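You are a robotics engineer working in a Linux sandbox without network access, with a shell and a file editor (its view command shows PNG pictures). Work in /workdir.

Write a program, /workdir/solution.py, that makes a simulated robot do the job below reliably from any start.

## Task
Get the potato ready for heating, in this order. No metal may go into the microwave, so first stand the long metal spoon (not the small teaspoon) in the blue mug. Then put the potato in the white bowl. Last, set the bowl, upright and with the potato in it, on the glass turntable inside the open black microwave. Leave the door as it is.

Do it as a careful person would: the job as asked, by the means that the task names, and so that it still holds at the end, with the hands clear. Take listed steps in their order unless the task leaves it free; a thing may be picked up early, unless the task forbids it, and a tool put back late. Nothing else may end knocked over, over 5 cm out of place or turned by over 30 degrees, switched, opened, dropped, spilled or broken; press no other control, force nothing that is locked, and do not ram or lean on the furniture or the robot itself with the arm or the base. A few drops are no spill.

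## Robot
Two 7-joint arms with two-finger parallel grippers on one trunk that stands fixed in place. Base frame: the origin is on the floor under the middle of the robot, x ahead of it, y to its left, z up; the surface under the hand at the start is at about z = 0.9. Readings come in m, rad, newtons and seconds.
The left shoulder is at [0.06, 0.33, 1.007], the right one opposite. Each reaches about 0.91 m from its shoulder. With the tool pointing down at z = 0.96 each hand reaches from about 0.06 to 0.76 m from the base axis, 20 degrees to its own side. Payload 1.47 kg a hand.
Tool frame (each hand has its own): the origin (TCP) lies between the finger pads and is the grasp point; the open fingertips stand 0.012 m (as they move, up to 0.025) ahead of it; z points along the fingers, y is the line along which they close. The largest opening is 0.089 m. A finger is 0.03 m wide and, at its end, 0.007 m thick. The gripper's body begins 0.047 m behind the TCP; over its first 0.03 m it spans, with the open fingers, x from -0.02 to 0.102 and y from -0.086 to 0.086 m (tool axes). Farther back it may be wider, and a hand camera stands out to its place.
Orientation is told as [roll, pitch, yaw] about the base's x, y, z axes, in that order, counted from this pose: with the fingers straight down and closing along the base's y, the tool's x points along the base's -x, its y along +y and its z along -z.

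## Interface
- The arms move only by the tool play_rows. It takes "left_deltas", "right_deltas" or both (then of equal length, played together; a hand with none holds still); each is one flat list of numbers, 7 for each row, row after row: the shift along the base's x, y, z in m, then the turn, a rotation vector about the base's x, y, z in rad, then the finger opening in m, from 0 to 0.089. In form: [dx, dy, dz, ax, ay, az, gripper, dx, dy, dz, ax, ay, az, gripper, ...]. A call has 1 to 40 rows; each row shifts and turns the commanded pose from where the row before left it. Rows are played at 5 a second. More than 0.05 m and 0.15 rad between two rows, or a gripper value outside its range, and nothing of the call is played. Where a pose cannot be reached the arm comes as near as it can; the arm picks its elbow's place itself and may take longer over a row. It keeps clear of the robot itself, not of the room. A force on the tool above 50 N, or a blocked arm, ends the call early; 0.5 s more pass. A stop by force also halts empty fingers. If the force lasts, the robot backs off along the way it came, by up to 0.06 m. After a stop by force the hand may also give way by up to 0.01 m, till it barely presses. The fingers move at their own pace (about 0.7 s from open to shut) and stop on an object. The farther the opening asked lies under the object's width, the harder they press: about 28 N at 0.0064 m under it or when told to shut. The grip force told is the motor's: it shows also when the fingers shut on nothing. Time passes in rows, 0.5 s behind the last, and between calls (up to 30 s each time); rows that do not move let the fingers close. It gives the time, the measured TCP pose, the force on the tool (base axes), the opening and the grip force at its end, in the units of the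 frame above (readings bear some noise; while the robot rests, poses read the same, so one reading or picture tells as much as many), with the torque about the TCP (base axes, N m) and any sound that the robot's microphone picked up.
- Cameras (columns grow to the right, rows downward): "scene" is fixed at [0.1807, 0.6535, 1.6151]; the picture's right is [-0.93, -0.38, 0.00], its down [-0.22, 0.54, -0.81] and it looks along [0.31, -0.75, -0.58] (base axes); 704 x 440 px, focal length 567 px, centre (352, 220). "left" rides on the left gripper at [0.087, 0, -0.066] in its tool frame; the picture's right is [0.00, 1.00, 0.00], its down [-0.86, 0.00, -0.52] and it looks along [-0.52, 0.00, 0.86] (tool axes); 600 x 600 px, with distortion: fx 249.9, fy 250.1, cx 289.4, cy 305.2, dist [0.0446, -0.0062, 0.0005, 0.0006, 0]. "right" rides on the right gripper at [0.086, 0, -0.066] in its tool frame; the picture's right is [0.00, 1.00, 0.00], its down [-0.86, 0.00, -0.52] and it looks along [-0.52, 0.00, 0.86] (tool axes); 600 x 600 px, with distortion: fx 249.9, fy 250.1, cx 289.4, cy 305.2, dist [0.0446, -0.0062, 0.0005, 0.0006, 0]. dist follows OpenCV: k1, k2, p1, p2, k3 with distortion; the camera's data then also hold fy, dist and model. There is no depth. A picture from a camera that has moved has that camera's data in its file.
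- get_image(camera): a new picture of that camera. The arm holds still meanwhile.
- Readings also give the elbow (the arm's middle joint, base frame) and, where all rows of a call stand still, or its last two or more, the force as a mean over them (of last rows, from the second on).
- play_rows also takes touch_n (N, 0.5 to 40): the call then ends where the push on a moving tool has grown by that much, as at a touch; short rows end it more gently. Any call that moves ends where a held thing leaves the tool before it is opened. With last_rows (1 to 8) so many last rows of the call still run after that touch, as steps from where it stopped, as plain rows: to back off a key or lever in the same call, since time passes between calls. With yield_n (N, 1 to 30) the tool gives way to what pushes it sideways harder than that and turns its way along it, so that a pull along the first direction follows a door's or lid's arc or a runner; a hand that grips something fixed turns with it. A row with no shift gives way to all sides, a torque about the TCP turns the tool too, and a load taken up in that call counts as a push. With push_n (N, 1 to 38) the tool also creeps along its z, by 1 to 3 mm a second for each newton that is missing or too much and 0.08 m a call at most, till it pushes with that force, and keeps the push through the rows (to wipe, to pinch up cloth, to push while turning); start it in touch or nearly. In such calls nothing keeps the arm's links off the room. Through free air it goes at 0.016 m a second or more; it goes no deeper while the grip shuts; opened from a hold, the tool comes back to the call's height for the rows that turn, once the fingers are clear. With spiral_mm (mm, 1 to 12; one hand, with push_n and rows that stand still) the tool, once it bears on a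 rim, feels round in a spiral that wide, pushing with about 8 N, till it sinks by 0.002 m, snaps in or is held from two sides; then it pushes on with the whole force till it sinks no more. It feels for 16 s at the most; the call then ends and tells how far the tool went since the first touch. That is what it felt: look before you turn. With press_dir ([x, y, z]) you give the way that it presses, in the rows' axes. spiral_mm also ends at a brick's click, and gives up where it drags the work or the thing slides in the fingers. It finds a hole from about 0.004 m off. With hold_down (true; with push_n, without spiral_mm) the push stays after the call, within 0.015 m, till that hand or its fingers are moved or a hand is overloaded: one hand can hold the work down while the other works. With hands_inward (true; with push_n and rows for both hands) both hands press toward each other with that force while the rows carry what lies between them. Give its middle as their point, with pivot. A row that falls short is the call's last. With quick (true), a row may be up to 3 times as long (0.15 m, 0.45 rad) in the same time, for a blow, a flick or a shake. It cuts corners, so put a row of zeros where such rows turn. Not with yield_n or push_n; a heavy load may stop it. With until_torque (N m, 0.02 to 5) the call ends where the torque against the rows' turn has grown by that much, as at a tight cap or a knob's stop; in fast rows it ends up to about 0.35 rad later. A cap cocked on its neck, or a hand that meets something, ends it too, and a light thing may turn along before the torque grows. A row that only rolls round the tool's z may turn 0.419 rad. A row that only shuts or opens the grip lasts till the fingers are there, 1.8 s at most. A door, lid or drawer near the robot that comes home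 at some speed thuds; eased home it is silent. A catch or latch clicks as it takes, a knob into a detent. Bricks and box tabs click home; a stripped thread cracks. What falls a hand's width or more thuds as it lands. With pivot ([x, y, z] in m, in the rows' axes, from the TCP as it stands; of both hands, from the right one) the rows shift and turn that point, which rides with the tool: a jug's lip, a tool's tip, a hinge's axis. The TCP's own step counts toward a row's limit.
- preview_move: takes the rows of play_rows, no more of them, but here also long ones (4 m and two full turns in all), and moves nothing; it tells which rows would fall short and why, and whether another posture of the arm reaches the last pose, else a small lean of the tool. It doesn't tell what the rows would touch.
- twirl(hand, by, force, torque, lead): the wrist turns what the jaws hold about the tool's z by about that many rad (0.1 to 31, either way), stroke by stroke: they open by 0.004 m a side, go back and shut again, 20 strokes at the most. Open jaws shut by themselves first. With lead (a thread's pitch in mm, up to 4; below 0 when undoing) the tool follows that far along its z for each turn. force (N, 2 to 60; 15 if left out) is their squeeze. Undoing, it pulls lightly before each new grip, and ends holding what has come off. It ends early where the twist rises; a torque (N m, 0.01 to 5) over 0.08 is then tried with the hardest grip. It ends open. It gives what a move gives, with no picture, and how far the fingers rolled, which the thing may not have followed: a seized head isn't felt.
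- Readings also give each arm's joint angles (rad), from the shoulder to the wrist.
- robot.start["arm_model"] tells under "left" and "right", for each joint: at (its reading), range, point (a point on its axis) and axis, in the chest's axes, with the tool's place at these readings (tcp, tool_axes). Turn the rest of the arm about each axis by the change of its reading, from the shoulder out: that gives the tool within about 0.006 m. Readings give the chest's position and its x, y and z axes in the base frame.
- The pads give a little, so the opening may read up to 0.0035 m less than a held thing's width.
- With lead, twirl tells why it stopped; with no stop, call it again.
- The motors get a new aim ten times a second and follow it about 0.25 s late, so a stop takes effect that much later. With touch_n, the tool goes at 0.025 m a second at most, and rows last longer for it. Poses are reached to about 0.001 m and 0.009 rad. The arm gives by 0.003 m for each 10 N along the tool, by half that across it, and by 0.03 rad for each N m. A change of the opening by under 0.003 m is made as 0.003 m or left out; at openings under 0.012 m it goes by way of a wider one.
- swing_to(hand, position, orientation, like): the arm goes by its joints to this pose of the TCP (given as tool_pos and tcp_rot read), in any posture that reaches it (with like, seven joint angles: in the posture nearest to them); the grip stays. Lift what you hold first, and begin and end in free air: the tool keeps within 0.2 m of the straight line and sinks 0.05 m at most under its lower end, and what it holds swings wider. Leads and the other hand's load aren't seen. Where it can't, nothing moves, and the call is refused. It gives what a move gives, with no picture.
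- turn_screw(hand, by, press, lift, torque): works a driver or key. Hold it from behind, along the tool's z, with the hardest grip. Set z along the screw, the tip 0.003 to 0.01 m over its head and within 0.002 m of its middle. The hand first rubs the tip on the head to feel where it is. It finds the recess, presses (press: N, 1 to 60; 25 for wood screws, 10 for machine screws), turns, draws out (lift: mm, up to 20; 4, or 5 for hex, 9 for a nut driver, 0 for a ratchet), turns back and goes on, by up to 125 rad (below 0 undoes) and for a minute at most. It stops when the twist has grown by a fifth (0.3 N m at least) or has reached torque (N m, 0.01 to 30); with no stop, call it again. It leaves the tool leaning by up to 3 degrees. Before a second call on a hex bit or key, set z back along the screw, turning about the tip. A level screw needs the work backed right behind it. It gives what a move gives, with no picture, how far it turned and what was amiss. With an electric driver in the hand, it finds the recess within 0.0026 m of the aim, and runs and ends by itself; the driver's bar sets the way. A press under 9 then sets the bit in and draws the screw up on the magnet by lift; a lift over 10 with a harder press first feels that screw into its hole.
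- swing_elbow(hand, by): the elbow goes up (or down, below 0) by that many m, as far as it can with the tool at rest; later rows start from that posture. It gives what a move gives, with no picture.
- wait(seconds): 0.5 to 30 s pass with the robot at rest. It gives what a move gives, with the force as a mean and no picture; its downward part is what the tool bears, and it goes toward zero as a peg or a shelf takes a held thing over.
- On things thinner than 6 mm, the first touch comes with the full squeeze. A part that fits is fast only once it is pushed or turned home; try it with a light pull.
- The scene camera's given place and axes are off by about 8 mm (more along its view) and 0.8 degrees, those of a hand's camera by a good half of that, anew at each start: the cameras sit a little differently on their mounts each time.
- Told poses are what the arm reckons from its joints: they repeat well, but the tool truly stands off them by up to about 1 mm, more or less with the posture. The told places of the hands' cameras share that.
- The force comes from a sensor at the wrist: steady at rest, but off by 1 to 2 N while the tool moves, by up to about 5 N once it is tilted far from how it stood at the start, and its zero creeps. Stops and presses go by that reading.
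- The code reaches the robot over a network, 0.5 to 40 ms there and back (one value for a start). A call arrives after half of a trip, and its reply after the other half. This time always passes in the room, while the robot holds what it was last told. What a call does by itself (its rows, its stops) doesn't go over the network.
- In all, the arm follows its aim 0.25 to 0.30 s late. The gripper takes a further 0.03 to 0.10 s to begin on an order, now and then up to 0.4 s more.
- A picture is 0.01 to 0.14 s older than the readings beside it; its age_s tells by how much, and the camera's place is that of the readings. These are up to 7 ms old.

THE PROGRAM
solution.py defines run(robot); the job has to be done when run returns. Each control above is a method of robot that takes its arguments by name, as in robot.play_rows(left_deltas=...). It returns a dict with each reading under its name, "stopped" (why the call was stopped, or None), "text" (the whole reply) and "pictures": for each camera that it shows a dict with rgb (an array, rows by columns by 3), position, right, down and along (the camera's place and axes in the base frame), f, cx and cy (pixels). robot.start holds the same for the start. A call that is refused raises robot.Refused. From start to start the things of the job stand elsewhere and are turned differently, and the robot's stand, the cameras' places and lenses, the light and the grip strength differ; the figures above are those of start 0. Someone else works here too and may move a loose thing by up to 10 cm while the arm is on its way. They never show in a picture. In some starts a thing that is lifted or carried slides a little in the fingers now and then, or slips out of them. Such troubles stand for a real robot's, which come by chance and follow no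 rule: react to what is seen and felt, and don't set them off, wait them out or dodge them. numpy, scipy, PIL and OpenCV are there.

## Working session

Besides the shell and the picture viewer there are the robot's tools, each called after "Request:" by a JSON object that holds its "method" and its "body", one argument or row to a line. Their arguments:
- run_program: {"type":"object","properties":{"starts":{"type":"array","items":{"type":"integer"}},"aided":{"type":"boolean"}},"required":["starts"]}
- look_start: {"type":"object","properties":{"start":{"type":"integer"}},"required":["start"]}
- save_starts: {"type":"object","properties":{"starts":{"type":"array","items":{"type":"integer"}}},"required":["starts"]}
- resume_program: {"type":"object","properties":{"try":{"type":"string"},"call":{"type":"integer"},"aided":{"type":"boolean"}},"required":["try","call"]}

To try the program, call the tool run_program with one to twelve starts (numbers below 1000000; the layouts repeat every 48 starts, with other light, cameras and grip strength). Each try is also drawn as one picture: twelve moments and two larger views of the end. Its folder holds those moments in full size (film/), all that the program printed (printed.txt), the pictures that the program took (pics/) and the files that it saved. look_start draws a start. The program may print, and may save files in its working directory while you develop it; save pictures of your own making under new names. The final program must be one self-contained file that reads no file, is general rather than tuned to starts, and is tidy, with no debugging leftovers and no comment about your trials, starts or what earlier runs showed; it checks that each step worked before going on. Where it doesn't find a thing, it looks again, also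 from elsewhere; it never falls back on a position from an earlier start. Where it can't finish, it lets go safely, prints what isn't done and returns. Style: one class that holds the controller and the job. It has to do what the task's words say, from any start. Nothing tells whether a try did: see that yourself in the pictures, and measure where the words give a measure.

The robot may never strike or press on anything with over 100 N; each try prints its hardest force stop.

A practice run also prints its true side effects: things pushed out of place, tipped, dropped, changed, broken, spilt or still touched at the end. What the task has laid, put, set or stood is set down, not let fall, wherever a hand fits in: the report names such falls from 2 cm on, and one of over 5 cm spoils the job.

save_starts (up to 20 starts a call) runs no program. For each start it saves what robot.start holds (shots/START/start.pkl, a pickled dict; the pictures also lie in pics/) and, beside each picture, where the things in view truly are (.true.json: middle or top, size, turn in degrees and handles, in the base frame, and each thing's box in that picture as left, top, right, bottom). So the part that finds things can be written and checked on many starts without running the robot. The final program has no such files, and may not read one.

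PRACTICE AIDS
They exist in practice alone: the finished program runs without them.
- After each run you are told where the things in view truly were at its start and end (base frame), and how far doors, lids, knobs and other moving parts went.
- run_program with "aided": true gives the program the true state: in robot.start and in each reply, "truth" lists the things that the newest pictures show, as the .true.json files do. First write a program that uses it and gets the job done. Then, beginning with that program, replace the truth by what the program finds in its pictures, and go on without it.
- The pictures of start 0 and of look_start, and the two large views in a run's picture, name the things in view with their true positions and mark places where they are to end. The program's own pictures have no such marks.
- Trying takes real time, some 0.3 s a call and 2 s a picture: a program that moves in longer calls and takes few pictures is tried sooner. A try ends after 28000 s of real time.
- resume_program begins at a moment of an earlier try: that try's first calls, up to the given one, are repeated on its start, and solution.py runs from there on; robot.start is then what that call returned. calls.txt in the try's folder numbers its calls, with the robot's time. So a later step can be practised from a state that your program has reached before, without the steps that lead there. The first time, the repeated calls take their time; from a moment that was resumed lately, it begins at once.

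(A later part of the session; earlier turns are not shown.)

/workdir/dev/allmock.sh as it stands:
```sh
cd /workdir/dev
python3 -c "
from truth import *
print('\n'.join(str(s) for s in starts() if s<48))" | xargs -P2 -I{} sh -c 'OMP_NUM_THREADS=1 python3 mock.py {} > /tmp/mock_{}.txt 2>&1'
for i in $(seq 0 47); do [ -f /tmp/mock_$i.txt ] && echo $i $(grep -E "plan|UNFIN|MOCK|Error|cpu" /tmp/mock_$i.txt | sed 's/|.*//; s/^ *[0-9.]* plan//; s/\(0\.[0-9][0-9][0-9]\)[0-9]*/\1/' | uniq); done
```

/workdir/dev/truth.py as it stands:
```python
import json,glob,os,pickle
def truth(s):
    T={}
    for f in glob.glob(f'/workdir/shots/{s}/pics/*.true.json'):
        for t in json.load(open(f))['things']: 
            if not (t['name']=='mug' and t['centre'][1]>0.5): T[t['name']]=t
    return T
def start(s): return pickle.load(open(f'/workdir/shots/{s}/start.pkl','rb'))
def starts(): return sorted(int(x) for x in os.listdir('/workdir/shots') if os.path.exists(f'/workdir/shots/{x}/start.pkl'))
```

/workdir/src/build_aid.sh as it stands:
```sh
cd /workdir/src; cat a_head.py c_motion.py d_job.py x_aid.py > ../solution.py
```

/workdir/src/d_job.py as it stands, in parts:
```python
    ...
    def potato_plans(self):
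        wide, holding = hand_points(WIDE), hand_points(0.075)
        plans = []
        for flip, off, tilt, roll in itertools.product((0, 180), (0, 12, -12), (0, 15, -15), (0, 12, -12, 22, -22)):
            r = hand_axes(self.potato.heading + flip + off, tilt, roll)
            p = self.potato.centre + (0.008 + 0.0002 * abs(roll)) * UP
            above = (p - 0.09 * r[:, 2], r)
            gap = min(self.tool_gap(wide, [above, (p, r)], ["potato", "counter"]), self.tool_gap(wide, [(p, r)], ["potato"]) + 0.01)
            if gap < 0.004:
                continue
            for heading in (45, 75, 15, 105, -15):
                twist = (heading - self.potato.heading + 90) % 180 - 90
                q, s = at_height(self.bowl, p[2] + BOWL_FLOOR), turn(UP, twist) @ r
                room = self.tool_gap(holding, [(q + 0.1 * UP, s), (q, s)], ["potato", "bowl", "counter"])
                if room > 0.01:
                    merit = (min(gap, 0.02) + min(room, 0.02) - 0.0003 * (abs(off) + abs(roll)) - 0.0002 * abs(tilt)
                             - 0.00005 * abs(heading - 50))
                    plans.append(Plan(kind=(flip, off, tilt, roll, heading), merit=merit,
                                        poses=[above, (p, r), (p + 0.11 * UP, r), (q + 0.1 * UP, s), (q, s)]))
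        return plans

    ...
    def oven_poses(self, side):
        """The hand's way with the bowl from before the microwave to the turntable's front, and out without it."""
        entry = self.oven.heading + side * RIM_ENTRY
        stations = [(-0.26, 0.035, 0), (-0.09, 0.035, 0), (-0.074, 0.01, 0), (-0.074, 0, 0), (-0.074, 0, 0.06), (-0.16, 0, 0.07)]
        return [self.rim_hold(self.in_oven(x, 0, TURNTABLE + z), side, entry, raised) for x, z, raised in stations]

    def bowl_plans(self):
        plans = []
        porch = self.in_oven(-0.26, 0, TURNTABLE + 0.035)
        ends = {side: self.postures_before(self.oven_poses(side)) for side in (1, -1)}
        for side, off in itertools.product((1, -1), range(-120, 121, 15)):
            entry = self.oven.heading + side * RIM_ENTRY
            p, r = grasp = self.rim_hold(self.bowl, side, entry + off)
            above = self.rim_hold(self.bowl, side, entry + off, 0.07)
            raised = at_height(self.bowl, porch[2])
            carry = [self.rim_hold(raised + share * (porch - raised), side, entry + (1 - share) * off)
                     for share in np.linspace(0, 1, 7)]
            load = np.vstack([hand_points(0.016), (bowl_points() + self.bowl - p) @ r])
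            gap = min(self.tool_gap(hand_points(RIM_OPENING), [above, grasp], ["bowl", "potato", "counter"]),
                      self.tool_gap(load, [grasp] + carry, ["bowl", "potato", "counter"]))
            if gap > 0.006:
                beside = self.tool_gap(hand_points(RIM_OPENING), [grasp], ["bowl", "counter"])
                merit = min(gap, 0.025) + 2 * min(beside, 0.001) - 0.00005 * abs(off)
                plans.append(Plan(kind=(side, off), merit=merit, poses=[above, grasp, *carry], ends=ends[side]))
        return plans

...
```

```bash
cd /workdir/src; sed -i 's/(-0.09, 0.035, 0)/(-0.095, 0.035, 0)/; s/for heading in (45, 75, 15, 105, -15)/for heading in (-15, 15, -45, 45, 75)/; s/abs(heading - 50)/abs(heading + 20)/; s/- 0.00005 \* abs(off)$/- 0.00003 * abs(off) - 0.002 * side/' d_job.py; sh build_aid.sh; cd ../dev; sh allmock.sh | sed 's/spoon.*potato//'
```

```text
0  (0, 0, 0, 0, -15) 0.039 bowl (-1, 60) 0.027 elbow 0.05 cpu 13.25209355354309
1  (0, 0, 15, 22, -15) 0.025 bowl (-1, 60) 0.027 elbow 0.05 cpu 11.044805526733398
2  (180, 0, 0, 0, -15) 0.039 bowl (-1, 60) 0.027 elbow 0.042 cpu 12.450008392333984
4  (0, 0, 0, 0, -15) 0.039 bowl (-1, 60) 0.027 elbow 0.05 cpu 12.810131072998047
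5  (0, 0, 0, 0, -15) 0.039 bowl (-1, 60) 0.027 elbow 0.041 cpu 10.478
7  (180, 0, 0, 0, -15) 0.039 bowl (-1, 60) 0.027 elbow 0.05 cpu 11.354206800460815
8  (0, 0, 0, 0, -15) 0.039 bowl (-1, 60) 0.027 elbow 0.05 cpu 13.513654470443726
9  (0, 0, 0, 0, -15) 0.039 bowl (-1, 60) 0.027 elbow 0.049 cpu 10.022
10  (0, 0, 0, 0, -15) 0.039 bowl (-1, 45) 0.026 elbow 0.05 cpu 12.136106252670288
11  (0, 0, 0, 0, -15) 0.039 bowl (-1, 60) 0.027 elbow 0.05 cpu 11.735545873641968
12  (0, 0, 0, 0, -15) 0.039 bowl (-1, 60) 0.027 elbow 0.05 cpu 12.048861265182495
13  (0, 0, 0, 0, -15) 0.039 bowl (-1, 60) 0.027 elbow 0.05 cpu 10.556
14  (0, 0, 0, 0, -15) 0.039 bowl (-1, 60) 0.027 elbow 0.05 cpu 12.335887432098389
15  (180, 0, 0, 0, -15) 0.039 bowl (-1, 60) 0.027 elbow 0.05 cpu 11.312827110290527
16  (0, 0, 0, 0, -15) 0.039 bowl (-1, 60) 0.027 elbow 0.05 cpu 11.545120239257812
17  (0, 0, 0, 0, -15) 0.039 bowl (-1, 60) 0.027 elbow 0.05 cpu 11.103481531143188
18  (0, 0, 0, 0, -15) 0.039 bowl (-1, 60) 0.027 elbow 0.043 cpu 10.895
19  (0, 12, 0, 0, -15) 0.036 bowl (-1, 60) 0.027 elbow 0.05 cpu 9.423957824707031
20  (0, 0, 0, 0, -15) 0.039 bowl (-1, 60) 0.027 elbow 0.041 cpu 12.033920764923096
21  (0, 0, 0, 0, -15) 0.039 bowl (-1, 45) 0.026 elbow 0.05 cpu 9.773128509521484
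22  (180, 0, 0, 0, -15) 0.039 bowl (-1, 60) 0.027 elbow 0.05 cpu 11.796386957168579
23  (0, 0, 0, 0, -15) 0.039 bowl (-1, 60) 0.027 elbow 0.05 cpu 11.039212465286255
24  (180, 0, 0, 0, -15) 0.039 bowl (-1, 60) 0.027 elbow 0.05 cpu 12.338790893554688
25  (180, 0, 0, 0, -15) 0.039 bowl (-1, 60) 0.027 elbow 0.05 cpu 11.447872400283813
26  (180, 0, 0, 0, -15) 0.039 bowl (-1, 60) 0.027 elbow 0.05 cpu 9.900431156158447
27  (0, 0, 0, -22, -15) 0.030 bowl (-1, 60) 0.027 elbow 0.05 cpu 9.355023622512817
28  (180, 0, 0, 0, -15) 0.039 bowl (-1, 45) 0.026 elbow 0.05 cpu 10.441
29  (180, 0, 0, 0, -15) 0.039 bowl (-1, 60) 0.027 elbow 0.05 cpu 12.98992395401001
30  (0, 0, 0, 0, -15) 0.039 bowl (-1, 60) 0.027 elbow 0.05 cpu 8.651730298995972
31  (180, 0, 0, 0, -15) 0.039 bowl (-1, 60) 0.027 elbow 0.05 cpu 8.814556121826172
32  (0, 0, 0, 0, -15) 0.039 bowl (-1, 60) 0.027 elbow 0.05 cpu 8.80668592453003
33  (0, 0, 0, 0, -15) 0.039 bowl (-1, 45) 0.026 elbow 0.05 cpu 9.374301671981812
34  (0, 0, 0, 0, -15) 0.039 bowl (-1, 60) 0.027 elbow 0.05 cpu 8.44410753250122
35  (180, 0, 0, 0, -15) 0.039 bowl (-1, 60) 0.027 elbow 0.05 cpu 9.070786476135254
36  (0, 0, 0, 0, -15) 0.039 bowl (-1, 60) 0.027 elbow 0.05 cpu 9.757185220718384
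37  (180, 0, 0, 0, -15) 0.039 bowl (-1, 60) 0.027 elbow 0.042 cpu 10.214
38  (180, 0, 0, 0, -15) 0.039 bowl (-1, 60) 0.027 elbow 0.05 cpu 9.080531120300293
39  (180, 0, 0, 0, -15) 0.039 bowl (-1, 60) 0.027 elbow 0.05 cpu 11.762071371078491
40  (0, 0, 0, 0, -15) 0.039 bowl (-1, 60) 0.027 elbow 0.05 cpu 10.023
41  (0, 0, 0, 0, -15) 0.039 bowl (-1, 60) 0.027 elbow 0.05 cpu 12.357841968536377
42  (180, 0, 0, 0, -15) 0.039 bowl (-1, 60) 0.027 elbow 0.05 cpu 8.738451480865479
43  (0, 0, 0, 0, -15) 0.039 bowl (-1, 60) 0.027 elbow 0.05 cpu 9.405916452407837
44  (0, 0, 0, 0, -15) 0.039 bowl (-1, 60) 0.027 elbow 0.05 cpu 9.880358457565308
45  (0, 0, 0, 0, -15) 0.039 bowl (-1, 60) 0.027 elbow 0.043 cpu 8.615120887756348
46  (180, 0, 0, 0, -15) 0.039 bowl (-1, 60) 0.027 elbow 0.05 cpu 9.794923067092896
47  (0, 0, 0, 0, -15) 0.039 bowl (-1, 60) 0.027 elbow 0.05 cpu 12.9024338722229
```

Request:
{"method": "run_program", "body": {
  "starts": [0,1,4,9,15,17],
  "aided": true
}}

```text
start 0: the program ran to its end; ended at 158 s after 107 calls; force stops 0; side effects: none; picture: runs/016_start0/film.png
truly, at the start (base frame, m): spoon middle [0.475, -0.014, 0.959], turned -81.0 degrees; mug middle [0.269, 0.11, 0.947], turned 8.0 degrees; potato middle [0.332, -0.047, 0.926], turned -166.0 degrees; cereal bowl middle [0.48, -0.07, 0.934], turned -90.0 degrees; microwave cavity top [0.873, -0.23, 0.965], turned -106.0 degrees; microwave door middle [0.611, 0.062, 1.042], turned to 100.0 degrees (shut 0.0, open 100.0); thaw by time key middle [0.652, -0.394, 1.101], slid to -0.0 (shut 0.0, open 0.001); bun top middle [0.601, 0.35, 0.95]; beef patty middle [0.601, 0.347, 0.928]; bun base middle [0.599, 0.35, 0.914]
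truly, at the end (base frame, m): spoon middle [0.243, 0.134, 0.982], turned -74.0 degrees; mug middle [0.269, 0.11, 0.947], turned 8.0 degrees; potato middle [0.869, -0.229, 0.999], turned 100.0 degrees; cereal bowl middle [0.869, -0.229, 0.999], turned -152.0 degrees; microwave door middle [0.611, 0.062, 1.042], turned to 100.0 degrees (shut 0.0, open 100.0); popcorn key middle [0.654, -0.389, 1.081], slid to -0.0 (shut 0.0, open 0.001); mixed vegetables key middle [0.654, -0.389, 1.065], slid to -0.0 (shut 0.0, open 0.001); thaw by time key middle [0.652, -0.394, 1.101], slid to -0.0 (shut 0.0, open 0.001); ten min key middle [0.654, -0.389, 1.046], slid to -0.0 (shut 0.0, open 0.001); phone charger middle [0.816, -0.038, 1.186], turned -16.0 degrees; tissue pack middle [0.828, -0.202, 1.185], turned -105.0 degrees; baked potato key middle [0.648, -0.409, 1.081], slid to -0.0 (shut 0.0, open 0.001); weight down key middle [0.652, -0.393, 1.012], slid to -0.0 (shut 0.0, open 0.001); hot drink key middle [0.648, -0.409, 1.065], slid to -0.0 (shut 0.0, open 0.001); one min key middle [0.648, -0.409, 1.046], slid to -0.0 (shut 0.0, open 0.001); countdown key middle [0.652, -0.393, 0.997], slid to -0.0 (shut 0.0, open 0.001)
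truly, parts that move: microwave door turns from 0 (shut) to 100 (open) degrees: 100 at the start, 100 to 100 on the way, 100 at the end; thaw by time key slides from 0 (shut) to 1 (open) mm: -0 at the start, -0 to -0 on the way, -0 at the end; burger carton lid turns from 0 (shut) to 150 (open) degrees: -0 at the start, -0 to -0 on the way, -0 at the end; weight down key slides from 0 (shut) to 1 (open) mm: -0 at the start, -0 to -0 on the way, -0 at the end; countdown key slides from 0 (shut) to 1 (open) mm: -0 at the start, -0 to -0 on the way, -0 at the end; stop key slides from 0 (shut) to 1 (open) mm: -0 at the start, -0 to -0 on the way, -0 at the end; popcorn key slides from 0 (shut) to 1 (open) mm: -0 at the start, -0 to -0 on the way, -0 at the end; thaw by weight key slides from 0 (shut) to 1 (open) mm: -0 at the start, -0 to -0 on the way, -0 at the end
owl potato ([0.479, -0.069, 1.035], 165.0, 2) [1.007, 1.063] in hand [-0.    -0.001  0.008] 0.0656
  91.9 STOP stopped in row 6 (right hand): the force on the tool changed by as much as was asked; the commanded pose now l [] | p=[0.4806, -0.07, 0.9464] F=[0.0, 0.2, -1.9] M=[-0.04, 0.0, 0.0] o=0.0656 q=[0.176, 0.108, 0.391, 1.981, -0.047, 1.059, 0.852]
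  91.9 down [ 0.48  -0.07   0.943] | p=[0.4806, -0.07, 0.9464] F=[0.0, 0.2, -1.9] M=[-0.04, 0.0, 0.0] o=0.0656 q=[0.176, 0.108, 0.391, 1.981, -0.047, 1.059, 0.852]
  96.1    truth awaypotato potato ([0.48, -0.07, 0.934], 164.0, 0) [0.908, 0.961] in hand [ 0.    -0.     0.109] 0.0792
 116.3 plan bowl (-1, 60) 0.025839523245902857 | p=[0.4359, -0.1567, 1.0106] F=[-0.2, 0.4, 0.1] M=[-0.03, -0.02, -0.03] o=0.0296 q=[0.447, -0.637, -0.017, 2.789, -0.096, 0.291, -2.22]
 125.7    truth bowlup potato ([0.482, -0.066, 0.952], 163.0, 1) [0.925, 0.979] in hand [0.022 0.054 0.039] 0.0148
 125.7    truth bowlup cereal bowl ([0.482, -0.066, 0.952], -90.0, 1) [0.917, 0.988] in hand [0.022 0.054 0.039] 0.0148
 129.8 plan elbow 0.05 | p=[0.5611, -0.1731, 1.0511] F=[-0.1, -0.4, -4.5] M=[-0.06, 0.26, 0.03] o=0.0145 q=[-0.342, -0.099, 0.836, 2.047, -0.686, 0.962, -0.829]
 129.8    truth porch potato ([0.626, -0.155, 1.037], 100.0, 2) [1.009, 1.064] in hand [0.024 0.053 0.037] 0.0145
 129.8    truth porch cereal bowl ([0.626, -0.155, 1.036], -153.0, 2) [0.999, 1.073] in hand [0.024 0.052 0.038] 0.0145
 137.1 STOP stopped in row 6 (right hand): the force on the tool changed by as much as was asked; the commanded pose now l [] | p=[0.7393, -0.2262, 1.0127] F=[-0.1, 0.3, -2.6] M=[-0.14, 0.22, -0.04] o=0.0139 q=[-0.25, 0.543, 0.735, 1.497, -1.127, 1.066, -0.834]
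 137.1 down [ 0.     -0.001  -0.0033] | p=[0.7393, -0.2262, 1.0127] F=[-0.1, 0.3, -2.6] M=[-0.14, 0.22, -0.04] o=0.0139 q=[-0.25, 0.543, 0.735, 1.497, -1.127, 1.066, -0.834]
 137.1    truth set potato ([0.805, -0.209, 1.0], 100.0, 1) [0.973, 1.027] in hand [0.022 0.054 0.037] 0.0139
 137.1    truth set cereal bowl ([0.805, -0.209, 1.0], -153.0, 1) [0.964, 1.035] in hand [0.022 0.054 0.037] 0.0139
 154.2 pushed | p=[0.7828, -0.2022, 1.041] F=[-1.4, 0.1, 1.4] M=[-0.04, -0.01, -0.03] o=0.05 q=[-0.375, 0.562, 0.824, 1.614, -1.716, 0.768, -1.478]
 154.2    truth pushed potato ([0.869, -0.229, 0.999], 100.0, 0) [0.973, 1.026] in hand [-0.006 -0.     0.099] 0.05
 154.2    truth pushed cereal bowl ([0.869, -0.229, 0.999], -152.0, 0) [0.965, 1.033] in hand [-0.006 -0.     0.099] 0.05

start 1: the program ran to its end; ended at 150 s after 94 calls; force stops 0; side effects: none; picture: runs/016_start1/film.png
truly, at the start (base frame, m): spoon middle [0.525, -0.014, 0.959], turned -81.0 degrees; mug middle [0.301, -0.036, 0.947], turned -132.0 degrees; potato middle [0.282, 0.102, 0.926], turned -85.0 degrees; cereal bowl middle [0.53, -0.07, 0.934], turned -90.0 degrees; microwave cavity top [0.923, -0.23, 0.965], turned -106.0 degrees; microwave door middle [0.661, 0.062, 1.042], turned to 100.0 degrees (shut 0.0, open 100.0); bun top middle [0.651, 0.35, 0.95]; beef patty middle [0.651, 0.347, 0.928]
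truly, at the end (base frame, m): spoon middle [0.342, -0.03, 0.983], turned 151.0 degrees; mug middle [0.303, -0.033, 0.947], turned -139.0 degrees; potato middle [0.918, -0.229, 0.999], turned -75.0 degrees; cereal bowl middle [0.92, -0.229, 0.999], turned -151.0 degrees; microwave door middle [0.661, 0.062, 1.042], turned to 100.0 degrees (shut 0.0, open 100.0); popcorn key middle [0.704, -0.389, 1.081], slid to -0.0 (shut 0.0, open 0.001); mixed vegetables key middle [0.704, -0.389, 1.065], slid to -0.0 (shut 0.0, open 0.001); thaw by time key middle [0.702, -0.394, 1.101], slid to -0.0 (shut 0.0, open 0.001); ten min key middle [0.704, -0.389, 1.046], slid to -0.0 (shut 0.0, open 0.001); tissue pack middle [0.878, -0.202, 1.185], turned -105.0 degrees; phone charger middle [0.866, -0.038, 1.186], turned -16.0 degrees; weight down key middle [0.702, -0.393, 1.012], slid to -0.0 (shut 0.0, open 0.001); baked potato key middle [0.698, -0.409, 1.081], slid to -0.0 (shut 0.0, open 0.001); hot drink key middle [0.698, -0.409, 1.065], slid to -0.0 (shut 0.0, open 0.001); one min key middle [0.698, -0.409, 1.046], slid to -0.0 (shut 0.0, open 0.001); countdown key middle [0.702, -0.393, 0.997], slid to -0.0 (shut 0.0, open 0.001)
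truly, parts that move: microwave door turns from 0 (shut) to 100 (open) degrees: 100 at the start, 100 to 100 on the way, 100 at the end; thaw by time key slides from 0 (shut) to 1 (open) mm: -0 at the start, -0 to -0 on the way, -0 at the end; thaw by weight key slides from 0 (shut) to 1 (open) mm: -0 at the start, -0 to -0 on the way, -0 at the end; ten min key slides from 0 (shut) to 1 (open) mm: -0 at the start, -0 to -0 on the way, -0 at the end; ready meal key slides from 0 (shut) to 1 (open) mm: -0 at the start, -0 to -0 on the way, -0 at the end; one min key slides from 0 (shut) to 1 (open) mm: -0 at the start, -0 to -0 on the way, -0 at the end; ten sec key slides from 0 (shut) to 1 (open) mm: -0 at the start, -0 to -0 on the way, -0 at the end; cook power key slides from 0 (shut) to 1 (open) mm: -0 at the start, -0 to -0 on the way, -0 at the end
ow 6 (right hand): the force on the tool changed by as much as was asked; the commanded pose now l [] | p=[0.5303, -0.0702, 0.9597] F=[0.8, 0.9, -1.9] M=[-0.01, 0.06, 0.01] o=0.0634 q=[0.478, -0.023, 0.007, 2.262, 0.243, 0.464, -2.632]
  88.3 down [ 0.53   -0.07    0.9474] | p=[0.5303, -0.0702, 0.9597] F=[0.8, 0.9, -1.9] M=[-0.01, 0.06, 0.01] o=0.0634 q=[0.478, -0.023, 0.007, 2.262, 0.243, 0.464, -2.632]
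  92.4    truth awaypotato potato ([0.528, -0.071, 0.934], -13.0, 1) [0.907, 0.961] in hand [ 0.031 -0.042  0.101] 0.0778
 107.0 plan bowl (-1, 60) 0.02469596694790903 | p=[0.4866, -0.1596, 1.0091] F=[0.4, 0.5, -0.7] M=[-0.02, -0.01, -0.01] o=0.0299 q=[0.654, -0.457, -0.316, 2.653, -0.353, 0.234, -2.094]
 115.5    truth bowlup potato ([0.53, -0.068, 0.954], -15.0, 2) [0.926, 0.981] in hand [0.023 0.053 0.038] 0.0148
 115.5    truth bowlup cereal bowl ([0.531, -0.068, 0.953], -91.0, 1) [0.918, 0.989] in hand [0.022 0.053 0.039] 0.0148
 120.5 plan elbow 0.05 | p=[0.6108, -0.175, 1.0488] F=[-0.5, 0.5, -4.9] M=[-0.21, 0.26, 0.0] o=0.0148 q=[0.353, 0.08, 0.126, 1.887, -0.778, 0.99, -0.829]
 120.5    truth porch potato ([0.676, -0.157, 1.035], -74.0, 1) [1.008, 1.062] in hand [0.023 0.054 0.037] 0.0148
 120.5    truth porch cereal bowl ([0.677, -0.158, 1.035], -150.0, 1) [1.0, 1.07] in hand [0.022 0.054 0.038] 0.0148
 128.0 STOP stopped in row 6 (right hand): the force on the tool changed by as much as was asked; the commanded pose now l [] | p=[0.7894, -0.2257, 1.0134] F=[-1.6, 0.3, -2.2] M=[-0.14, 0.14, 0.06] o=0.0148 q=[0.236, 0.628, 0.058, 1.243, -0.735, 0.935, -1.058]
 128.0 down [ 0.0001 -0.0005 -0.0026] | p=[0.7894, -0.2257, 1.0134] F=[-1.6, 0.3, -2.2] M=[-0.14, 0.14, 0.06] o=0.0148 q=[0.236, 0.628, 0.058, 1.243, -0.735, 0.935, -1.058]
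 128.0    truth set potato ([0.854, -0.209, 1.0], -74.0, 6) [0.968, 1.031] in hand [0.022 0.052 0.037] 0.0148
 128.0    truth set cereal bowl ([0.856, -0.209, 0.999], -151.0, 1) [0.964, 1.035] in hand [0.023 0.054 0.039] 0.0148
 146.0 pushed | p=[0.8337, -0.203, 1.0409] F=[-3.4, 1.0, 2.4] M=[-0.13, -0.09, -0.05] o=0.0504 q=[0.155, 0.604, 0.087, 1.377, -1.344, 0.489, -1.611]
 146.0    truth pushed potato ([0.921, -0.229, 1.002], -75.0, 4) [0.973, 1.032] in hand [-0.008  0.     0.099] 0.0504
 146.0    truth pushed cereal bowl ([0.92, -0.229, 0.999], -151.0, 0) [0.965, 1.033] in hand [-0.005 -0.     0.099] 0.0504
 150.0    truth final potato ([0.918, -0.229, 0.999], -75.0, 6) [0.968, 1.031] in hand [-0.185 -0.003  0.25 ] 0.05

start 4: the program ran to its end; ended at 142 s after 93 calls; force stops 0; side effects: none; picture: runs/016_start4/film.png
truly, at the start (base frame, m): spoon middle [0.475, -0.014, 0.959], turned -81.0 degrees; mug middle [0.347, 0.098, 0.947], turned -138.0 degrees; potato middle [0.414, -0.302, 0.926], turned 135.0 degrees; cereal bowl middle [0.48, -0.07, 0.934], turned -90.0 degrees; microwave cavity top [0.873, -0.23, 0.965], turned -106.0 degrees; microwave door middle [0.611, 0.062, 1.042], turned to 100.0 degrees (shut 0.0, open 100.0); thaw by time key middle [0.652, -0.394, 1.101], slid to -0.0 (shut 0.0, open 0.001); popcorn key middle [0.654, -0.389, 1.081], slid to -0.0 (shut 0.0, open 0.001); thaw by weight key middle [0.643, -0.424, 1.101], slid to -0.0 (shut 0.0, open 0.001); mixed vegetables key middle [0.654, -0.389, 1.065], slid to -0.0 (shut 0.0, open 0.001); baked potato key middle [0.648, -0.409, 1.081], slid to -0.0 (shut 0.0, open 0.001); hot drink key middle [0.648, -0.409, 1.065], slid to -0.0 (shut 0.0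, open 0.001); ten min key middle [0.654, -0.389, 1.046], slid to -0.0 (shut 0.0, open 0.001); one min key middle [0.648, -0.409, 1.046], slid to -0.0 (shut 0.0, open 0.001); cook power key middle [0.648, -0.409, 1.031], slid to -0.0 (shut 0.0, open 0.001); ten sec key middle [0.642, -0.429, 1.046], slid to -0.0 (shut 0.0, open 0.001)
truly, at the end (base frame, m): spoon middle [0.339, 0.128, 0.983], turned -35.0 degrees; mug middle [0.347, 0.098, 0.947], turned -138.0 degrees; potato middle [0.869, -0.23, 0.999], turned 104.0 degrees; cereal bowl middle [0.869, -0.23, 0.999], turned -149.0 degrees; microwave door middle [0.611, 0.062, 1.042], turned to 100.0 degrees (shut 0.0, open 100.0); popcorn key middle [0.654, -0.389, 1.081], slid to -0.0 (shut 0.0, open 0.001); mixed vegetables key middle [0.654, -0.389, 1.065], slid to -0.0 (shut 0.0, open 0.001); thaw by time key middle [0.652, -0.394, 1.101], slid to -0.0 (shut 0.0, open 0.001); ten min key middle [0.654, -0.389, 1.046], slid to -0.0 (shut 0.0, open 0.001); phone charger middle [0.816, -0.038, 1.186], turned -16.0 degrees; tissue pack middle [0.828, -0.202, 1.185], turned -105.0 degrees; weight down key middle [0.652, -0.393, 1.012], slid to -0.0 (shut 0.0, open 0.001); baked potato key middle [0.648, -0.409, 1.081], slid to -0.0 (shut 0.0, open 0.001); hot drink key middle [0.648, -0.409, 1.065], slid to -0.0 (shut 0.0, open 0.001); one min key middle [0.648, -0.409, 1.046], slid to -0.0 (shut 0.0, open 0.001); countdown key middle [0.652, -0.393, 0.997], slid to -0.0 (shut 0.0, open 0.001)
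truly, parts that move: microwave door turns from 0 (shut) to 100 (open) degrees: 100 at the start, 100 to 100 on the way, 100 at the end; thaw by time key slides from 0 (shut) to 1 (open) mm: -0 at the start, -0 to -0 on the way, -0 at the end; popcorn key slides from 0 (shut) to 1 (open) mm: -0 at the start, -0 to -0 on the way, -0 at the end; thaw by weight key slides from 0 (shut) to 1 (open) mm: -0 at the start, -0 to -0 on the way, -0 at the end; mixed vegetables key slides from 0 (shut) to 1 (open) mm: -0 at the start, -0 to -0 on the way, -0 at the end; baked potato key slides from 0 (shut) to 1 (open) mm: -0 at the start, -0 to -0 on the way, -0 at the end; hot drink key slides from 0 (shut) to 1 (open) mm: -0 at the start, -0 to -0 on the way, -0 at the end; ten min key slides from 0 (shut) to 1 (open) mm: -0 at the start, -0 to -0 on the way, -0 at the end
pped in row 6 (right hand): the force on the tool changed by as much as was asked; the commanded pose now l [] | p=[0.4796, -0.0699, 0.9413] F=[0.1, -0.8, -0.2] M=[0.0, 0.05, 0.02] o=0.0656 q=[-0.546, 0.257, 1.182, 1.981, -0.271, 1.08, 1.021]
  83.0 down [ 0.48  -0.07   0.943] | p=[0.4796, -0.0699, 0.9413] F=[0.1, -0.8, -0.2] M=[0.0, 0.05, 0.02] o=0.0656 q=[-0.546, 0.257, 1.182, 1.981, -0.271, 1.08, 1.021]
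  87.3    truth awaypotato potato ([0.48, -0.07, 0.934], 165.0, 0) [0.908, 0.961] in hand [0.    0.    0.109] 0.0797
 100.1 plan bowl (-1, 60) 0.0257769811526974 | p=[0.4371, -0.1576, 1.0088] F=[0.1, 0.3, 0.9] M=[-0.09, 0.11, -0.03] o=0.0304 q=[0.539, -0.63, -0.134, 2.779, -0.279, 0.302, -2.084]
 109.3    truth bowlup potato ([0.481, -0.065, 0.952], 165.0, 1) [0.925, 0.979] in hand [0.023 0.055 0.038] 0.0147
 109.3    truth bowlup cereal bowl ([0.481, -0.066, 0.952], -90.0, 1) [0.916, 0.987] in hand [0.023 0.054 0.038] 0.0147
 113.3 plan elbow 0.05 | p=[0.5608, -0.1737, 1.0516] F=[0.0, 0.1, -4.5] M=[-0.05, 0.36, 0.02] o=0.0147 q=[-0.044, -0.077, 0.552, 2.042, -0.723, 0.983, -0.801]
 113.3    truth porch potato ([0.624, -0.157, 1.037], 104.0, 4) [1.008, 1.066] in hand [0.023 0.051 0.037] 0.0147
 113.3    truth porch cereal bowl ([0.627, -0.157, 1.036], -150.0, 0) [1.001, 1.071] in hand [0.023 0.053 0.04 ] 0.0147
 120.6 STOP stopped in row 6 (right hand): the force on the tool changed by as much as was asked; the commanded pose now l [] | p=[0.7388, -0.225, 1.0132] F=[-0.6, 0.1, -1.7] M=[-0.04, 0.31, 0.01] o=0.0147 q=[-0.035, 0.473, 0.429, 1.508, -0.962, 0.969, -0.888]
 120.6 down [-0.0005  0.0002 -0.0028] | p=[0.7388, -0.225, 1.0132] F=[-0.6, 0.1, -1.7] M=[-0.04, 0.31, 0.01] o=0.0147 q=[-0.035, 0.473, 0.429, 1.508, -0.962, 0.969, -0.888]
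 120.6    truth set potato ([0.805, -0.207, 1.0], 104.0, 0) [0.973, 1.026] in hand [0.023 0.054 0.038] 0.0147
 120.6    truth set cereal bowl ([0.805, -0.207, 0.999], -150.0, 0) [0.964, 1.034] in hand [0.024 0.054 0.038] 0.0147
 137.7 pushed | p=[0.7841, -0.2017, 1.041] F=[-2.9, 0.3, 4.0] M=[0.03, 0.09, 0.05] o=0.0506 q=[-0.113, 0.482, 0.478, 1.592, -1.566, 0.67, -1.464]
 137.7    truth pushed potato ([0.867, -0.228, 1.001], 104.0, 6) [0.969, 1.032] in hand [-0.006  0.002  0.096] 0.0506
 137.7    truth pushed cereal bowl ([0.869, -0.23, 0.999], -149.0, 0) [0.965, 1.033] in hand [-0.005  0.001  0.099] 0.0506
 141.7    truth final potato ([0.869, -0.23, 0.999], 104.0, 0) [0.973, 1.026] in hand [-0.184 -0.001  0.253] 0.0499

start 9: the program ran to its end; ended at 149 s after 94 calls; force stops 0; side effects: none; picture: runs/016_start9/film.png
truly, at the start (base frame, m): spoon middle [0.525, -0.014, 0.959], turned -81.0 degrees; mug middle [0.433, 0.122, 0.947], turned 158.0 degrees; potato middle [0.37, -0.293, 0.926], turned 103.0 degrees; cereal bowl middle [0.53, -0.07, 0.934], turned -90.0 degrees; microwave cavity top [0.923, -0.23, 0.965], turned -106.0 degrees; microwave door middle [0.661, 0.062, 1.042], turned to 100.0 degrees (shut 0.0, open 100.0); thaw by time key middle [0.702, -0.394, 1.101], slid to -0.0 (shut 0.0, open 0.001)
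truly, at the end (base frame, m): spoon middle [0.436, 0.092, 0.982], turned 57.0 degrees; mug middle [0.433, 0.122, 0.947], turned 158.0 degrees; potato middle [0.919, -0.23, 0.999], turned 102.0 degrees; cereal bowl middle [0.92, -0.23, 0.999], turned -151.0 degrees; microwave door middle [0.661, 0.062, 1.042], turned to 100.0 degrees (shut 0.0, open 100.0); popcorn key middle [0.704, -0.389, 1.081], slid to -0.0 (shut 0.0, open 0.001); mixed vegetables key middle [0.704, -0.389, 1.065], slid to -0.0 (shut 0.0, open 0.001); thaw by time key middle [0.702, -0.394, 1.101], slid to -0.0 (shut 0.0, open 0.001); ten min key middle [0.704, -0.389, 1.046], slid to -0.0 (shut 0.0, open 0.001); phone charger middle [0.866, -0.038, 1.186], turned -16.0 degrees; tissue pack middle [0.878, -0.202, 1.185], turned -105.0 degrees; weight down key middle [0.702, -0.393, 1.012], slid to -0.0 (shut 0.0, open 0.001); baked potato key middle [0.698, -0.409, 1.081], slid to -0.0 (shut 0.0, open 0.001); hot drink key middle [0.698, -0.409, 1.065], slid to -0.0 (shut 0.0, open 0.001); one min key middle [0.698, -0.409, 1.046], slid to -0.0 (shut 0.0, open 0.001); countdown key middle [0.702, -0.393, 0.997], slid to -0.0 (shut 0.0, open 0.001)
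truly, parts that move: microwave door turns from 0 (shut) to 100 (open) degrees: 100 at the start, 100 to 100 on the way, 100 at the end; thaw by time key slides from 0 (shut) to 1 (open) mm: -0 at the start, -0 to -0 on the way, -0 at the end; popcorn key slides from 0 (shut) to 1 (open) mm: -0 at the start, -0 to -0 on the way, -0 at the end; thaw by weight key slides from 0 (shut) to 1 (open) mm: -0 at the start, -0 to -0 on the way, -0 at the end; baked potato key slides from 0 (shut) to 1 (open) mm: -0 at the start, -0 to -0 on the way, -0 at the end; mixed vegetables key slides from 0 (shut) to 1 (open) mm: -0 at the start, -0 to -0 on the way, -0 at the end; pizza key slides from 0 (shut) to 1 (open) mm: -0 at the start, -0 to -0 on the way, -0 at the end; hot drink key slides from 0 (shut) to 1 (open) mm: -0 at the start, -0 to -0 on the way, -0 at the end
pped in row 6 (right hand): the force on the tool changed by as much as was asked; the commanded pose now l [] | p=[0.5308, -0.0703, 0.9418] F=[0.2, 0.4, -0.1] M=[-0.04, 0.02, 0.01] o=0.0656 q=[-0.438, 0.473, 1.114, 1.789, -0.457, 1.171, 1.082]
  88.8 down [ 0.53  -0.07   0.943] | p=[0.5308, -0.0703, 0.9418] F=[0.2, 0.4, -0.1] M=[-0.04, 0.02, 0.01] o=0.0656 q=[-0.438, 0.473, 1.114, 1.789, -0.457, 1.171, 1.082]
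  93.2    truth awaypotato potato ([0.53, -0.071, 0.934], 165.0, 0) [0.908, 0.961] in hand [0.001 0.    0.109] 0.08
 106.8 plan bowl (-1, 60) 0.023847124293395888 | p=[0.4858, -0.1566, 1.0097] F=[0.6, 0.5, -0.6] M=[-0.02, 0.0, -0.02] o=0.0296 q=[0.478, -0.442, -0.106, 2.66, -0.106, 0.22, -2.269]
 115.5    truth bowlup potato ([0.53, -0.066, 0.954], 163.0, 0) [0.927, 0.98] in hand [0.022 0.053 0.039] 0.0148
 115.5    truth bowlup cereal bowl ([0.53, -0.066, 0.954], -91.0, 0) [0.919, 0.988] in hand [0.022 0.053 0.039] 0.0148
 120.5 plan elbow 0.05 | p=[0.6106, -0.1742, 1.0498] F=[1.2, -0.3, -4.0] M=[0.0, 0.5, -0.05] o=0.0148 q=[-0.017, 0.089, 0.515, 1.883, -0.819, 1.011, -0.794]
 120.5    truth porch potato ([0.677, -0.158, 1.035], 103.0, 0) [1.009, 1.062] in hand [0.022 0.053 0.039] 0.0148
 120.5    truth porch cereal bowl ([0.677, -0.158, 1.035], -151.0, 0) [1.001, 1.069] in hand [0.022 0.053 0.039] 0.0148
 127.8 STOP stopped in row 6 (right hand): the force on the tool changed by as much as was asked; the commanded pose now l [] | p=[0.7895, -0.2255, 1.0136] F=[1.5, -0.4, -3.2] M=[0.01, 0.42, -0.09] o=0.0148 q=[0.033, 0.663, 0.387, 1.216, -0.953, 1.037, -0.99]
 127.8 down [ 0.0002 -0.0003 -0.0024] | p=[0.7895, -0.2255, 1.0136] F=[1.5, -0.4, -3.2] M=[0.01, 0.42, -0.09] o=0.0148 q=[0.033, 0.663, 0.387, 1.216, -0.953, 1.037, -0.99]
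 127.8    truth set potato ([0.855, -0.209, 0.999], 103.0, 0) [0.973, 1.026] in hand [0.022 0.053 0.039] 0.0148
 127.8    truth set cereal bowl ([0.856, -0.209, 0.999], -151.0, 0) [0.965, 1.034] in hand [0.022 0.054 0.039] 0.0148
 145.5 pushed | p=[0.8335, -0.2023, 1.0411] F=[-1.4, 0.2, 2.9] M=[-0.02, 0.11, -0.08] o=0.0504 q=[-0.052, 0.639, 0.414, 1.367, -1.529, 0.634, -1.571]
 145.5    truth pushed potato ([0.916, -0.229, 1.001], 102.0, 6) [0.969, 1.032] in hand [-0.005 -0.     0.095] 0.0504
 145.5    truth pushed cereal bowl ([0.92, -0.23, 0.999], -151.0, 0) [0.965, 1.033] in hand [-0.005 -0.     0.1  ] 0.0504
 149.5    truth final potato ([0.919, -0.23, 0.999], 102.0, 0) [0.973, 1.026] in hand [-0.186 -0.002  0.252] 0.05

start 15: the program ran to its end; ended at 180 s after 123 calls; force stops 0; side effects: none; picture: runs/016_start15/film.png
truly, at the start (base frame, m): spoon middle [0.525, -0.064, 0.959], turned -81.0 degrees; mug middle [0.454, 0.09, 0.947], turned 57.0 degrees; potato middle [0.358, -0.119, 0.926], turned 75.0 degrees; cereal bowl middle [0.53, -0.12, 0.934], turned -90.0 degrees; microwave cavity top [0.923, -0.28, 0.965], turned -106.0 degrees; microwave door middle [0.661, 0.012, 1.042], turned to 100.0 degrees (shut 0.0, open 100.0); bun top middle [0.651, 0.3, 0.95]; phone charger middle [0.866, -0.088, 1.186], turned -16.0 degrees; beef patty middle [0.651, 0.297, 0.928]; bun base middle [0.649, 0.3, 0.914]; burger plate middle [0.65, 0.3, 0.91], turned -90.0 degrees; brown sauce bottle flip lid middle [0.88, 0.26, 1.1], turned to -0.0 degrees (shut 0.0, open 150.0); sheet of kitchen paper middle [0.86, 0.115, 0.9], its own corners [[0.755, 0.215, 0.9], [0.755, 0.015, 0.9], [0.965, 0.015, 0.9], [0.965, 0.215, 0.9]],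 100% lying open; brown sauce bottle middle [0.88, 0.26, 0.998], turned -98.0 degrees
truly, at the end (base frame, m): spoon middle [0.42, 0.063, 0.982], turned 26.0 degrees; mug middle [0.454, 0.09, 0.947], turned 57.0 degrees; potato middle [0.919, -0.28, 0.999], turned -77.0 degrees; cereal bowl middle [0.918, -0.279, 0.999], turned -150.0 degrees; microwave door middle [0.661, 0.012, 1.042], turned to 100.0 degrees (shut 0.0, open 100.0); popcorn key middle [0.704, -0.439, 1.081], slid to -0.0 (shut 0.0, open 0.001); mixed vegetables key middle [0.704, -0.439, 1.065], slid to -0.0 (shut 0.0, open 0.001); thaw by time key middle [0.702, -0.444, 1.101], slid to -0.0 (shut 0.0, open 0.001); ten min key middle [0.704, -0.439, 1.046], slid to -0.0 (shut 0.0, open 0.001); tissue pack middle [0.878, -0.252, 1.185], turned -105.0 degrees; phone charger middle [0.866, -0.088, 1.186], turned -16.0 degrees; baked potato key middle [0.698, -0.459, 1.081], slid to -0.0 (shut 0.0, open 0.001); weight down key middle [0.702, -0.443, 1.012], slid to -0.0 (shut 0.0, open 0.001); hot drink key middle [0.698, -0.459, 1.065], slid to -0.0 (shut 0.0, open 0.001); one min key middle [0.698, -0.459, 1.046], slid to -0.0 (shut 0.0, open 0.001); countdown key middle [0.702, -0.443, 0.997], slid to -0.0 (shut 0.0, open 0.001)
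truly, parts that move: microwave door turns from 0 (shut) to 100 (open) degrees: 100 at the start, 100 to 100 on the way, 100 at the end; brown sauce bottle flip lid turns from 0 (shut) to 150 (open) degrees: -0 at the start, -0 to -0 on the way, -0 at the end; thaw by time key slides from 0 (shut) to 1 (open) mm: -0 at the start, -0 to -0 on the way, -0 at the end; popcorn key slides from 0 (shut) to 1 (open) mm: -0 at the start, -0 to -0 on the way, -0 at the end; mixed vegetables key slides from 0 (shut) to 1 (open) mm: -0 at the start, -0 to -0 on the way, -0 at the end; thaw by weight key slides from 0 (shut) to 1 (open) mm: -0 at the start, -0 to -0 on the way, -0 at the end; baked potato key slides from 0 (shut) to 1 (open) mm: -0 at the start, -0 to -0 on the way, -0 at the end; ten min key slides from 0 (shut) to 1 (open) mm: -0 at the start, -0 to -0 on the way, -0 at the end
opped in row 6 (right hand): the force on the tool changed by as much as was asked; the commanded pose now l [] | p=[0.5306, -0.1196, 0.9416] F=[0.6, -0.1, 0.6] M=[0.01, 0.02, 0.0] o=0.0656 q=[0.414, 0.175, 0.009, 1.902, -0.005, 1.066, 0.686]
 107.4 down [ 0.53  -0.12   0.943] | p=[0.5306, -0.1196, 0.9416] F=[0.6, -0.1, 0.6] M=[0.01, 0.02, 0.0] o=0.0656 q=[0.414, 0.175, 0.009, 1.902, -0.005, 1.066, 0.686]
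 111.8    truth awaypotato potato ([0.531, -0.12, 0.934], -14.0, 0) [0.908, 0.961] in hand [0.002 0.    0.11 ] 0.0796
 135.9 plan bowl (-1, 60) 0.026178777867005634 | p=[0.4858, -0.2073, 1.0111] F=[-1.6, -1.6, -1.6] M=[0.26, -0.32, 0.12] o=0.0297 q=[0.407, -0.513, -0.141, 2.702, 0.094, 0.253, -2.557]
 144.9    truth bowlup potato ([0.531, -0.116, 0.954], -15.0, 1) [0.927, 0.981] in hand [0.022 0.054 0.039] 0.0147
 144.9    truth bowlup cereal bowl ([0.53, -0.117, 0.954], -90.0, 1) [0.918, 0.989] in hand [0.022 0.053 0.038] 0.0147
 149.7 plan elbow 0.05 | p=[0.6105, -0.2236, 1.0487] F=[-0.5, -1.5, -4.8] M=[0.12, 0.24, 0.16] o=0.0147 q=[-0.33, 0.012, 0.707, 1.977, -0.775, 0.908, -0.89]
 149.7    truth porch potato ([0.678, -0.207, 1.035], -75.0, 0) [1.009, 1.062] in hand [0.022 0.055 0.039] 0.0147
 149.7    truth porch cereal bowl ([0.677, -0.207, 1.035], -150.0, 0) [1.001, 1.07] in hand [0.022 0.054 0.038] 0.0147
 157.3 STOP stopped in row 6 (right hand): the force on the tool changed by as much as was asked; the commanded pose now l [] | p=[0.7886, -0.275, 1.0124] F=[-0.2, -1.8, -2.9] M=[0.13, 0.16, 0.14] o=0.0147 q=[-0.197, 0.648, 0.595, 1.311, -1.08, 1.016, -0.974]
 157.3 down [-0.0007  0.0002 -0.0036] | p=[0.7886, -0.275, 1.0124] F=[-0.2, -1.8, -2.9] M=[0.13, 0.16, 0.14] o=0.0147 q=[-0.197, 0.648, 0.595, 1.311, -1.08, 1.016, -0.974]
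 157.3    truth set potato ([0.856, -0.259, 1.0], -76.0, 1) [0.973, 1.027] in hand [0.021 0.055 0.038] 0.0147
 157.3    truth set cereal bowl ([0.855, -0.258, 0.999], -150.0, 1) [0.964, 1.035] in hand [0.023 0.054 0.038] 0.0147
 175.7 pushed | p=[0.8334, -0.2509, 1.0418] F=[-3.6, -1.0, 1.3] M=[0.1, -0.31, 0.34] o=0.0504 q=[-0.283, 0.653, 0.63, 1.419, -1.649, 0.654, -1.583]
 175.7    truth pushed potato ([0.921, -0.281, 1.001], -77.0, 4) [0.97, 1.031] in hand [-0.007 -0.001  0.101] 0.0504
 175.7    truth pushed cereal bowl ([0.918, -0.279, 0.999], -150.0, 0) [0.965, 1.033] in hand [-0.004 -0.     0.099] 0.0504
 179.8    truth final potato ([0.919, -0.28, 0.999], -77.0, 0) [0.973, 1.026] in hand [-0.184 -0.002  0.253] 0.0499

start 17: the program ran to its end; ended at 164 s after 106 calls; force stops 0; side effects: none; picture: runs/016_start17/film.png
truly, at the start (base frame, m): spoon middle [0.475, 0.036, 0.959], turned -81.0 degrees; mug middle [0.312, 0.088, 0.947], turned 71.0 degrees; potato middle [0.311, -0.15, 0.926], turned 152.0 degrees; cereal bowl middle [0.48, -0.02, 0.934], turned -90.0 degrees; microwave cavity top [0.873, -0.18, 0.965], turned -106.0 degrees; microwave door middle [0.611, 0.112, 1.042], turned to 100.0 degrees (shut 0.0, open 100.0); thaw by time key middle [0.652, -0.343, 1.101], slid to -0.0 (shut 0.0, open 0.001); popcorn key middle [0.654, -0.339, 1.081], slid to -0.0 (shut 0.0, open 0.001); thaw by weight key middle [0.644, -0.374, 1.101], slid to -0.0 (shut 0.0, open 0.001); mixed vegetables key middle [0.654, -0.339, 1.065], slid to -0.0 (shut 0.0, open 0.001); ten min key middle [0.654, -0.338, 1.046], slid to -0.0 (shut 0.0, open 0.001); one min key middle [0.648, -0.359, 1.046], slid to -0.0 (shut 0.0, open 0.001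); ten sec key middle [0.642, -0.379, 1.046], slid to -0.0 (shut 0.0, open 0.001); cook power key middle [0.648, -0.359, 1.031], slid to -0.0 (shut 0.0, open 0.001); weight down key middle [0.652, -0.343, 1.012], slid to -0.0 (shut 0.0, open 0.001); weight up key middle [0.644, -0.374, 1.012], slid to -0.0 (shut 0.0, open 0.001)
truly, at the end (base frame, m): spoon middle [0.298, 0.098, 0.984], turned -74.0 degrees; mug middle [0.312, 0.088, 0.947], turned 71.0 degrees; potato middle [0.868, -0.177, 0.999], turned 103.0 degrees; cereal bowl middle [0.87, -0.178, 0.999], turned -148.0 degrees; microwave door middle [0.611, 0.112, 1.042], turned to 100.0 degrees (shut 0.0, open 100.0); popcorn key middle [0.654, -0.339, 1.081], slid to -0.0 (shut 0.0, open 0.001); mixed vegetables key middle [0.654, -0.339, 1.065], slid to -0.0 (shut 0.0, open 0.001); thaw by time key middle [0.652, -0.343, 1.101], slid to -0.0 (shut 0.0, open 0.001); ten min key middle [0.654, -0.338, 1.046], slid to -0.0 (shut 0.0, open 0.001); phone charger middle [0.816, 0.013, 1.186], turned -16.0 degrees; tissue pack middle [0.828, -0.152, 1.185], turned -105.0 degrees; baked potato key middle [0.648, -0.359, 1.081], slid to -0.0 (shut 0.0, open 0.001); weight down key middle [0.652, -0.343, 1.012], slid to -0.0 (shut 0.0, open 0.001); hot drink key middle [0.648, -0.359, 1.065], slid to -0.0 (shut 0.0, open 0.001); one min key middle [0.648, -0.359, 1.046], slid to -0.0 (shut 0.0, open 0.001); countdown key middle [0.652, -0.343, 0.997], slid to -0.0 (shut 0.0, open 0.001)
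truly, parts that move: microwave door turns from 0 (shut) to 100 (open) degrees: 100 at the start, 100 to 100 on the way, 100 at the end; thaw by time key slides from 0 (shut) to 1 (open) mm: -0 at the start, -0 to -0 on the way, -0 at the end; popcorn key slides from 0 (shut) to 1 (open) mm: -0 at the start, -0 to -0 on the way, -0 at the end; thaw by weight key slides from 0 (shut) to 1 (open) mm: -0 at the start, -0 to -0 on the way, -0 at the end; mixed vegetables key slides from 0 (shut) to 1 (open) mm: -0 at the start, -0 to -0 on the way, -0 at the end; ten min key slides from 0 (shut) to 1 (open) mm: -0 at the start, -0 to -0 on the way, -0 at the end; one min key slides from 0 (shut) to 1 (open) mm: -0 at the start, -0 to -0 on the way, -0 at the end; ten sec key slides from 0 (shut) to 1 (open) mm: -0 at the start, -0 to -0 on the way, -0 at the end
48, -0.018, 1.034], 165.0, 4) [1.004, 1.064] in hand [-0.001 -0.001  0.009] 0.0656
  93.0 STOP stopped in row 6 (right hand): the force on the tool changed by as much as was asked; the commanded pose now l [] | p=[0.4799, -0.0204, 0.9452] F=[0.2, -0.3, -1.5] M=[0.05, 0.04, 0.01] o=0.0656 q=[0.312, 0.202, 0.351, 1.869, -0.084, 1.086, 0.955]
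  93.0 down [ 0.48  -0.02   0.943] | p=[0.4799, -0.0204, 0.9452] F=[0.2, -0.3, -1.5] M=[0.05, 0.04, 0.01] o=0.0656 q=[0.312, 0.202, 0.351, 1.869, -0.084, 1.086, 0.955]
  97.3    truth awaypotato potato ([0.479, -0.02, 0.934], 164.0, 0) [0.908, 0.961] in hand [-0.001 -0.     0.109] 0.0799
 119.0 plan bowl (-1, 60) 0.025288803990242532 | p=[0.4363, -0.1078, 1.0108] F=[0.2, -0.5, 0.1] M=[0.07, 0.0, 0.07] o=0.0296 q=[0.386, -0.539, 0.171, 2.717, -0.037, 0.265, -2.136]
 128.5    truth bowlup potato ([0.479, -0.015, 0.952], 164.0, 1) [0.925, 0.98] in hand [0.025 0.054 0.038] 0.015
 128.5    truth bowlup cereal bowl ([0.481, -0.015, 0.952], -88.0, 1) [0.916, 0.988] in hand [0.023 0.055 0.039] 0.015
 132.9 plan elbow 0.04974942072296489 | p=[0.5605, -0.1237, 1.0513] F=[0.3, 0.2, -4.8] M=[-0.09, 0.34, -0.04] o=0.015 q=[-0.576, 0.073, 1.237, 1.923, -0.831, 1.127, -0.674]
 132.9    truth porch potato ([0.626, -0.104, 1.037], 104.0, 1) [1.01, 1.063] in hand [0.025 0.053 0.037] 0.015
 132.9    truth porch cereal bowl ([0.627, -0.106, 1.036], -148.0, 1) [1.001, 1.072] in hand [0.024 0.053 0.039] 0.015
 141.1 STOP stopped in row 6 (right hand): the force on the tool changed by as much as was asked; the commanded pose now l [] | p=[0.7387, -0.1753, 1.0128] F=[0.0, -0.1, -2.1] M=[-0.06, 0.25, -0.03] o=0.0143 q=[-0.213, 0.67, 0.892, 1.381, -1.243, 1.237, -0.775]
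 141.1 down [-0.0006 -0.0001 -0.0032] | p=[0.7387, -0.1753, 1.0128] F=[0.0, -0.1, -2.1] M=[-0.06, 0.25, -0.03] o=0.0143 q=[-0.213, 0.67, 0.892, 1.381, -1.243, 1.237, -0.775]
 141.1    truth set potato ([0.803, -0.155, 1.0], 103.0, 1) [0.973, 1.027] in hand [0.025 0.053 0.035] 0.0143
 141.1    truth set cereal bowl ([0.805, -0.157, 1.0], -148.0, 1) [0.964, 1.035] in hand [0.023 0.055 0.037] 0.0143
 159.8 pushed | p=[0.7853, -0.1503, 1.0416] F=[-1.2, -0.4, 0.6] M=[0.0, -0.05, -0.01] o=0.0496 q=[-0.288, 0.675, 0.923, 1.517, -1.759, 0.962, -1.478]
 159.8    truth pushed potato ([0.868, -0.177, 0.999], 103.0, 0) [0.973, 1.026] in hand [-0.003  0.002  0.097] 0.0496
 159.8    truth pushed cereal bowl ([0.87, -0.178, 0.999], -148.0, 0) [0.965, 1.033] in hand [-0.004  0.001  0.099] 0.0496
```

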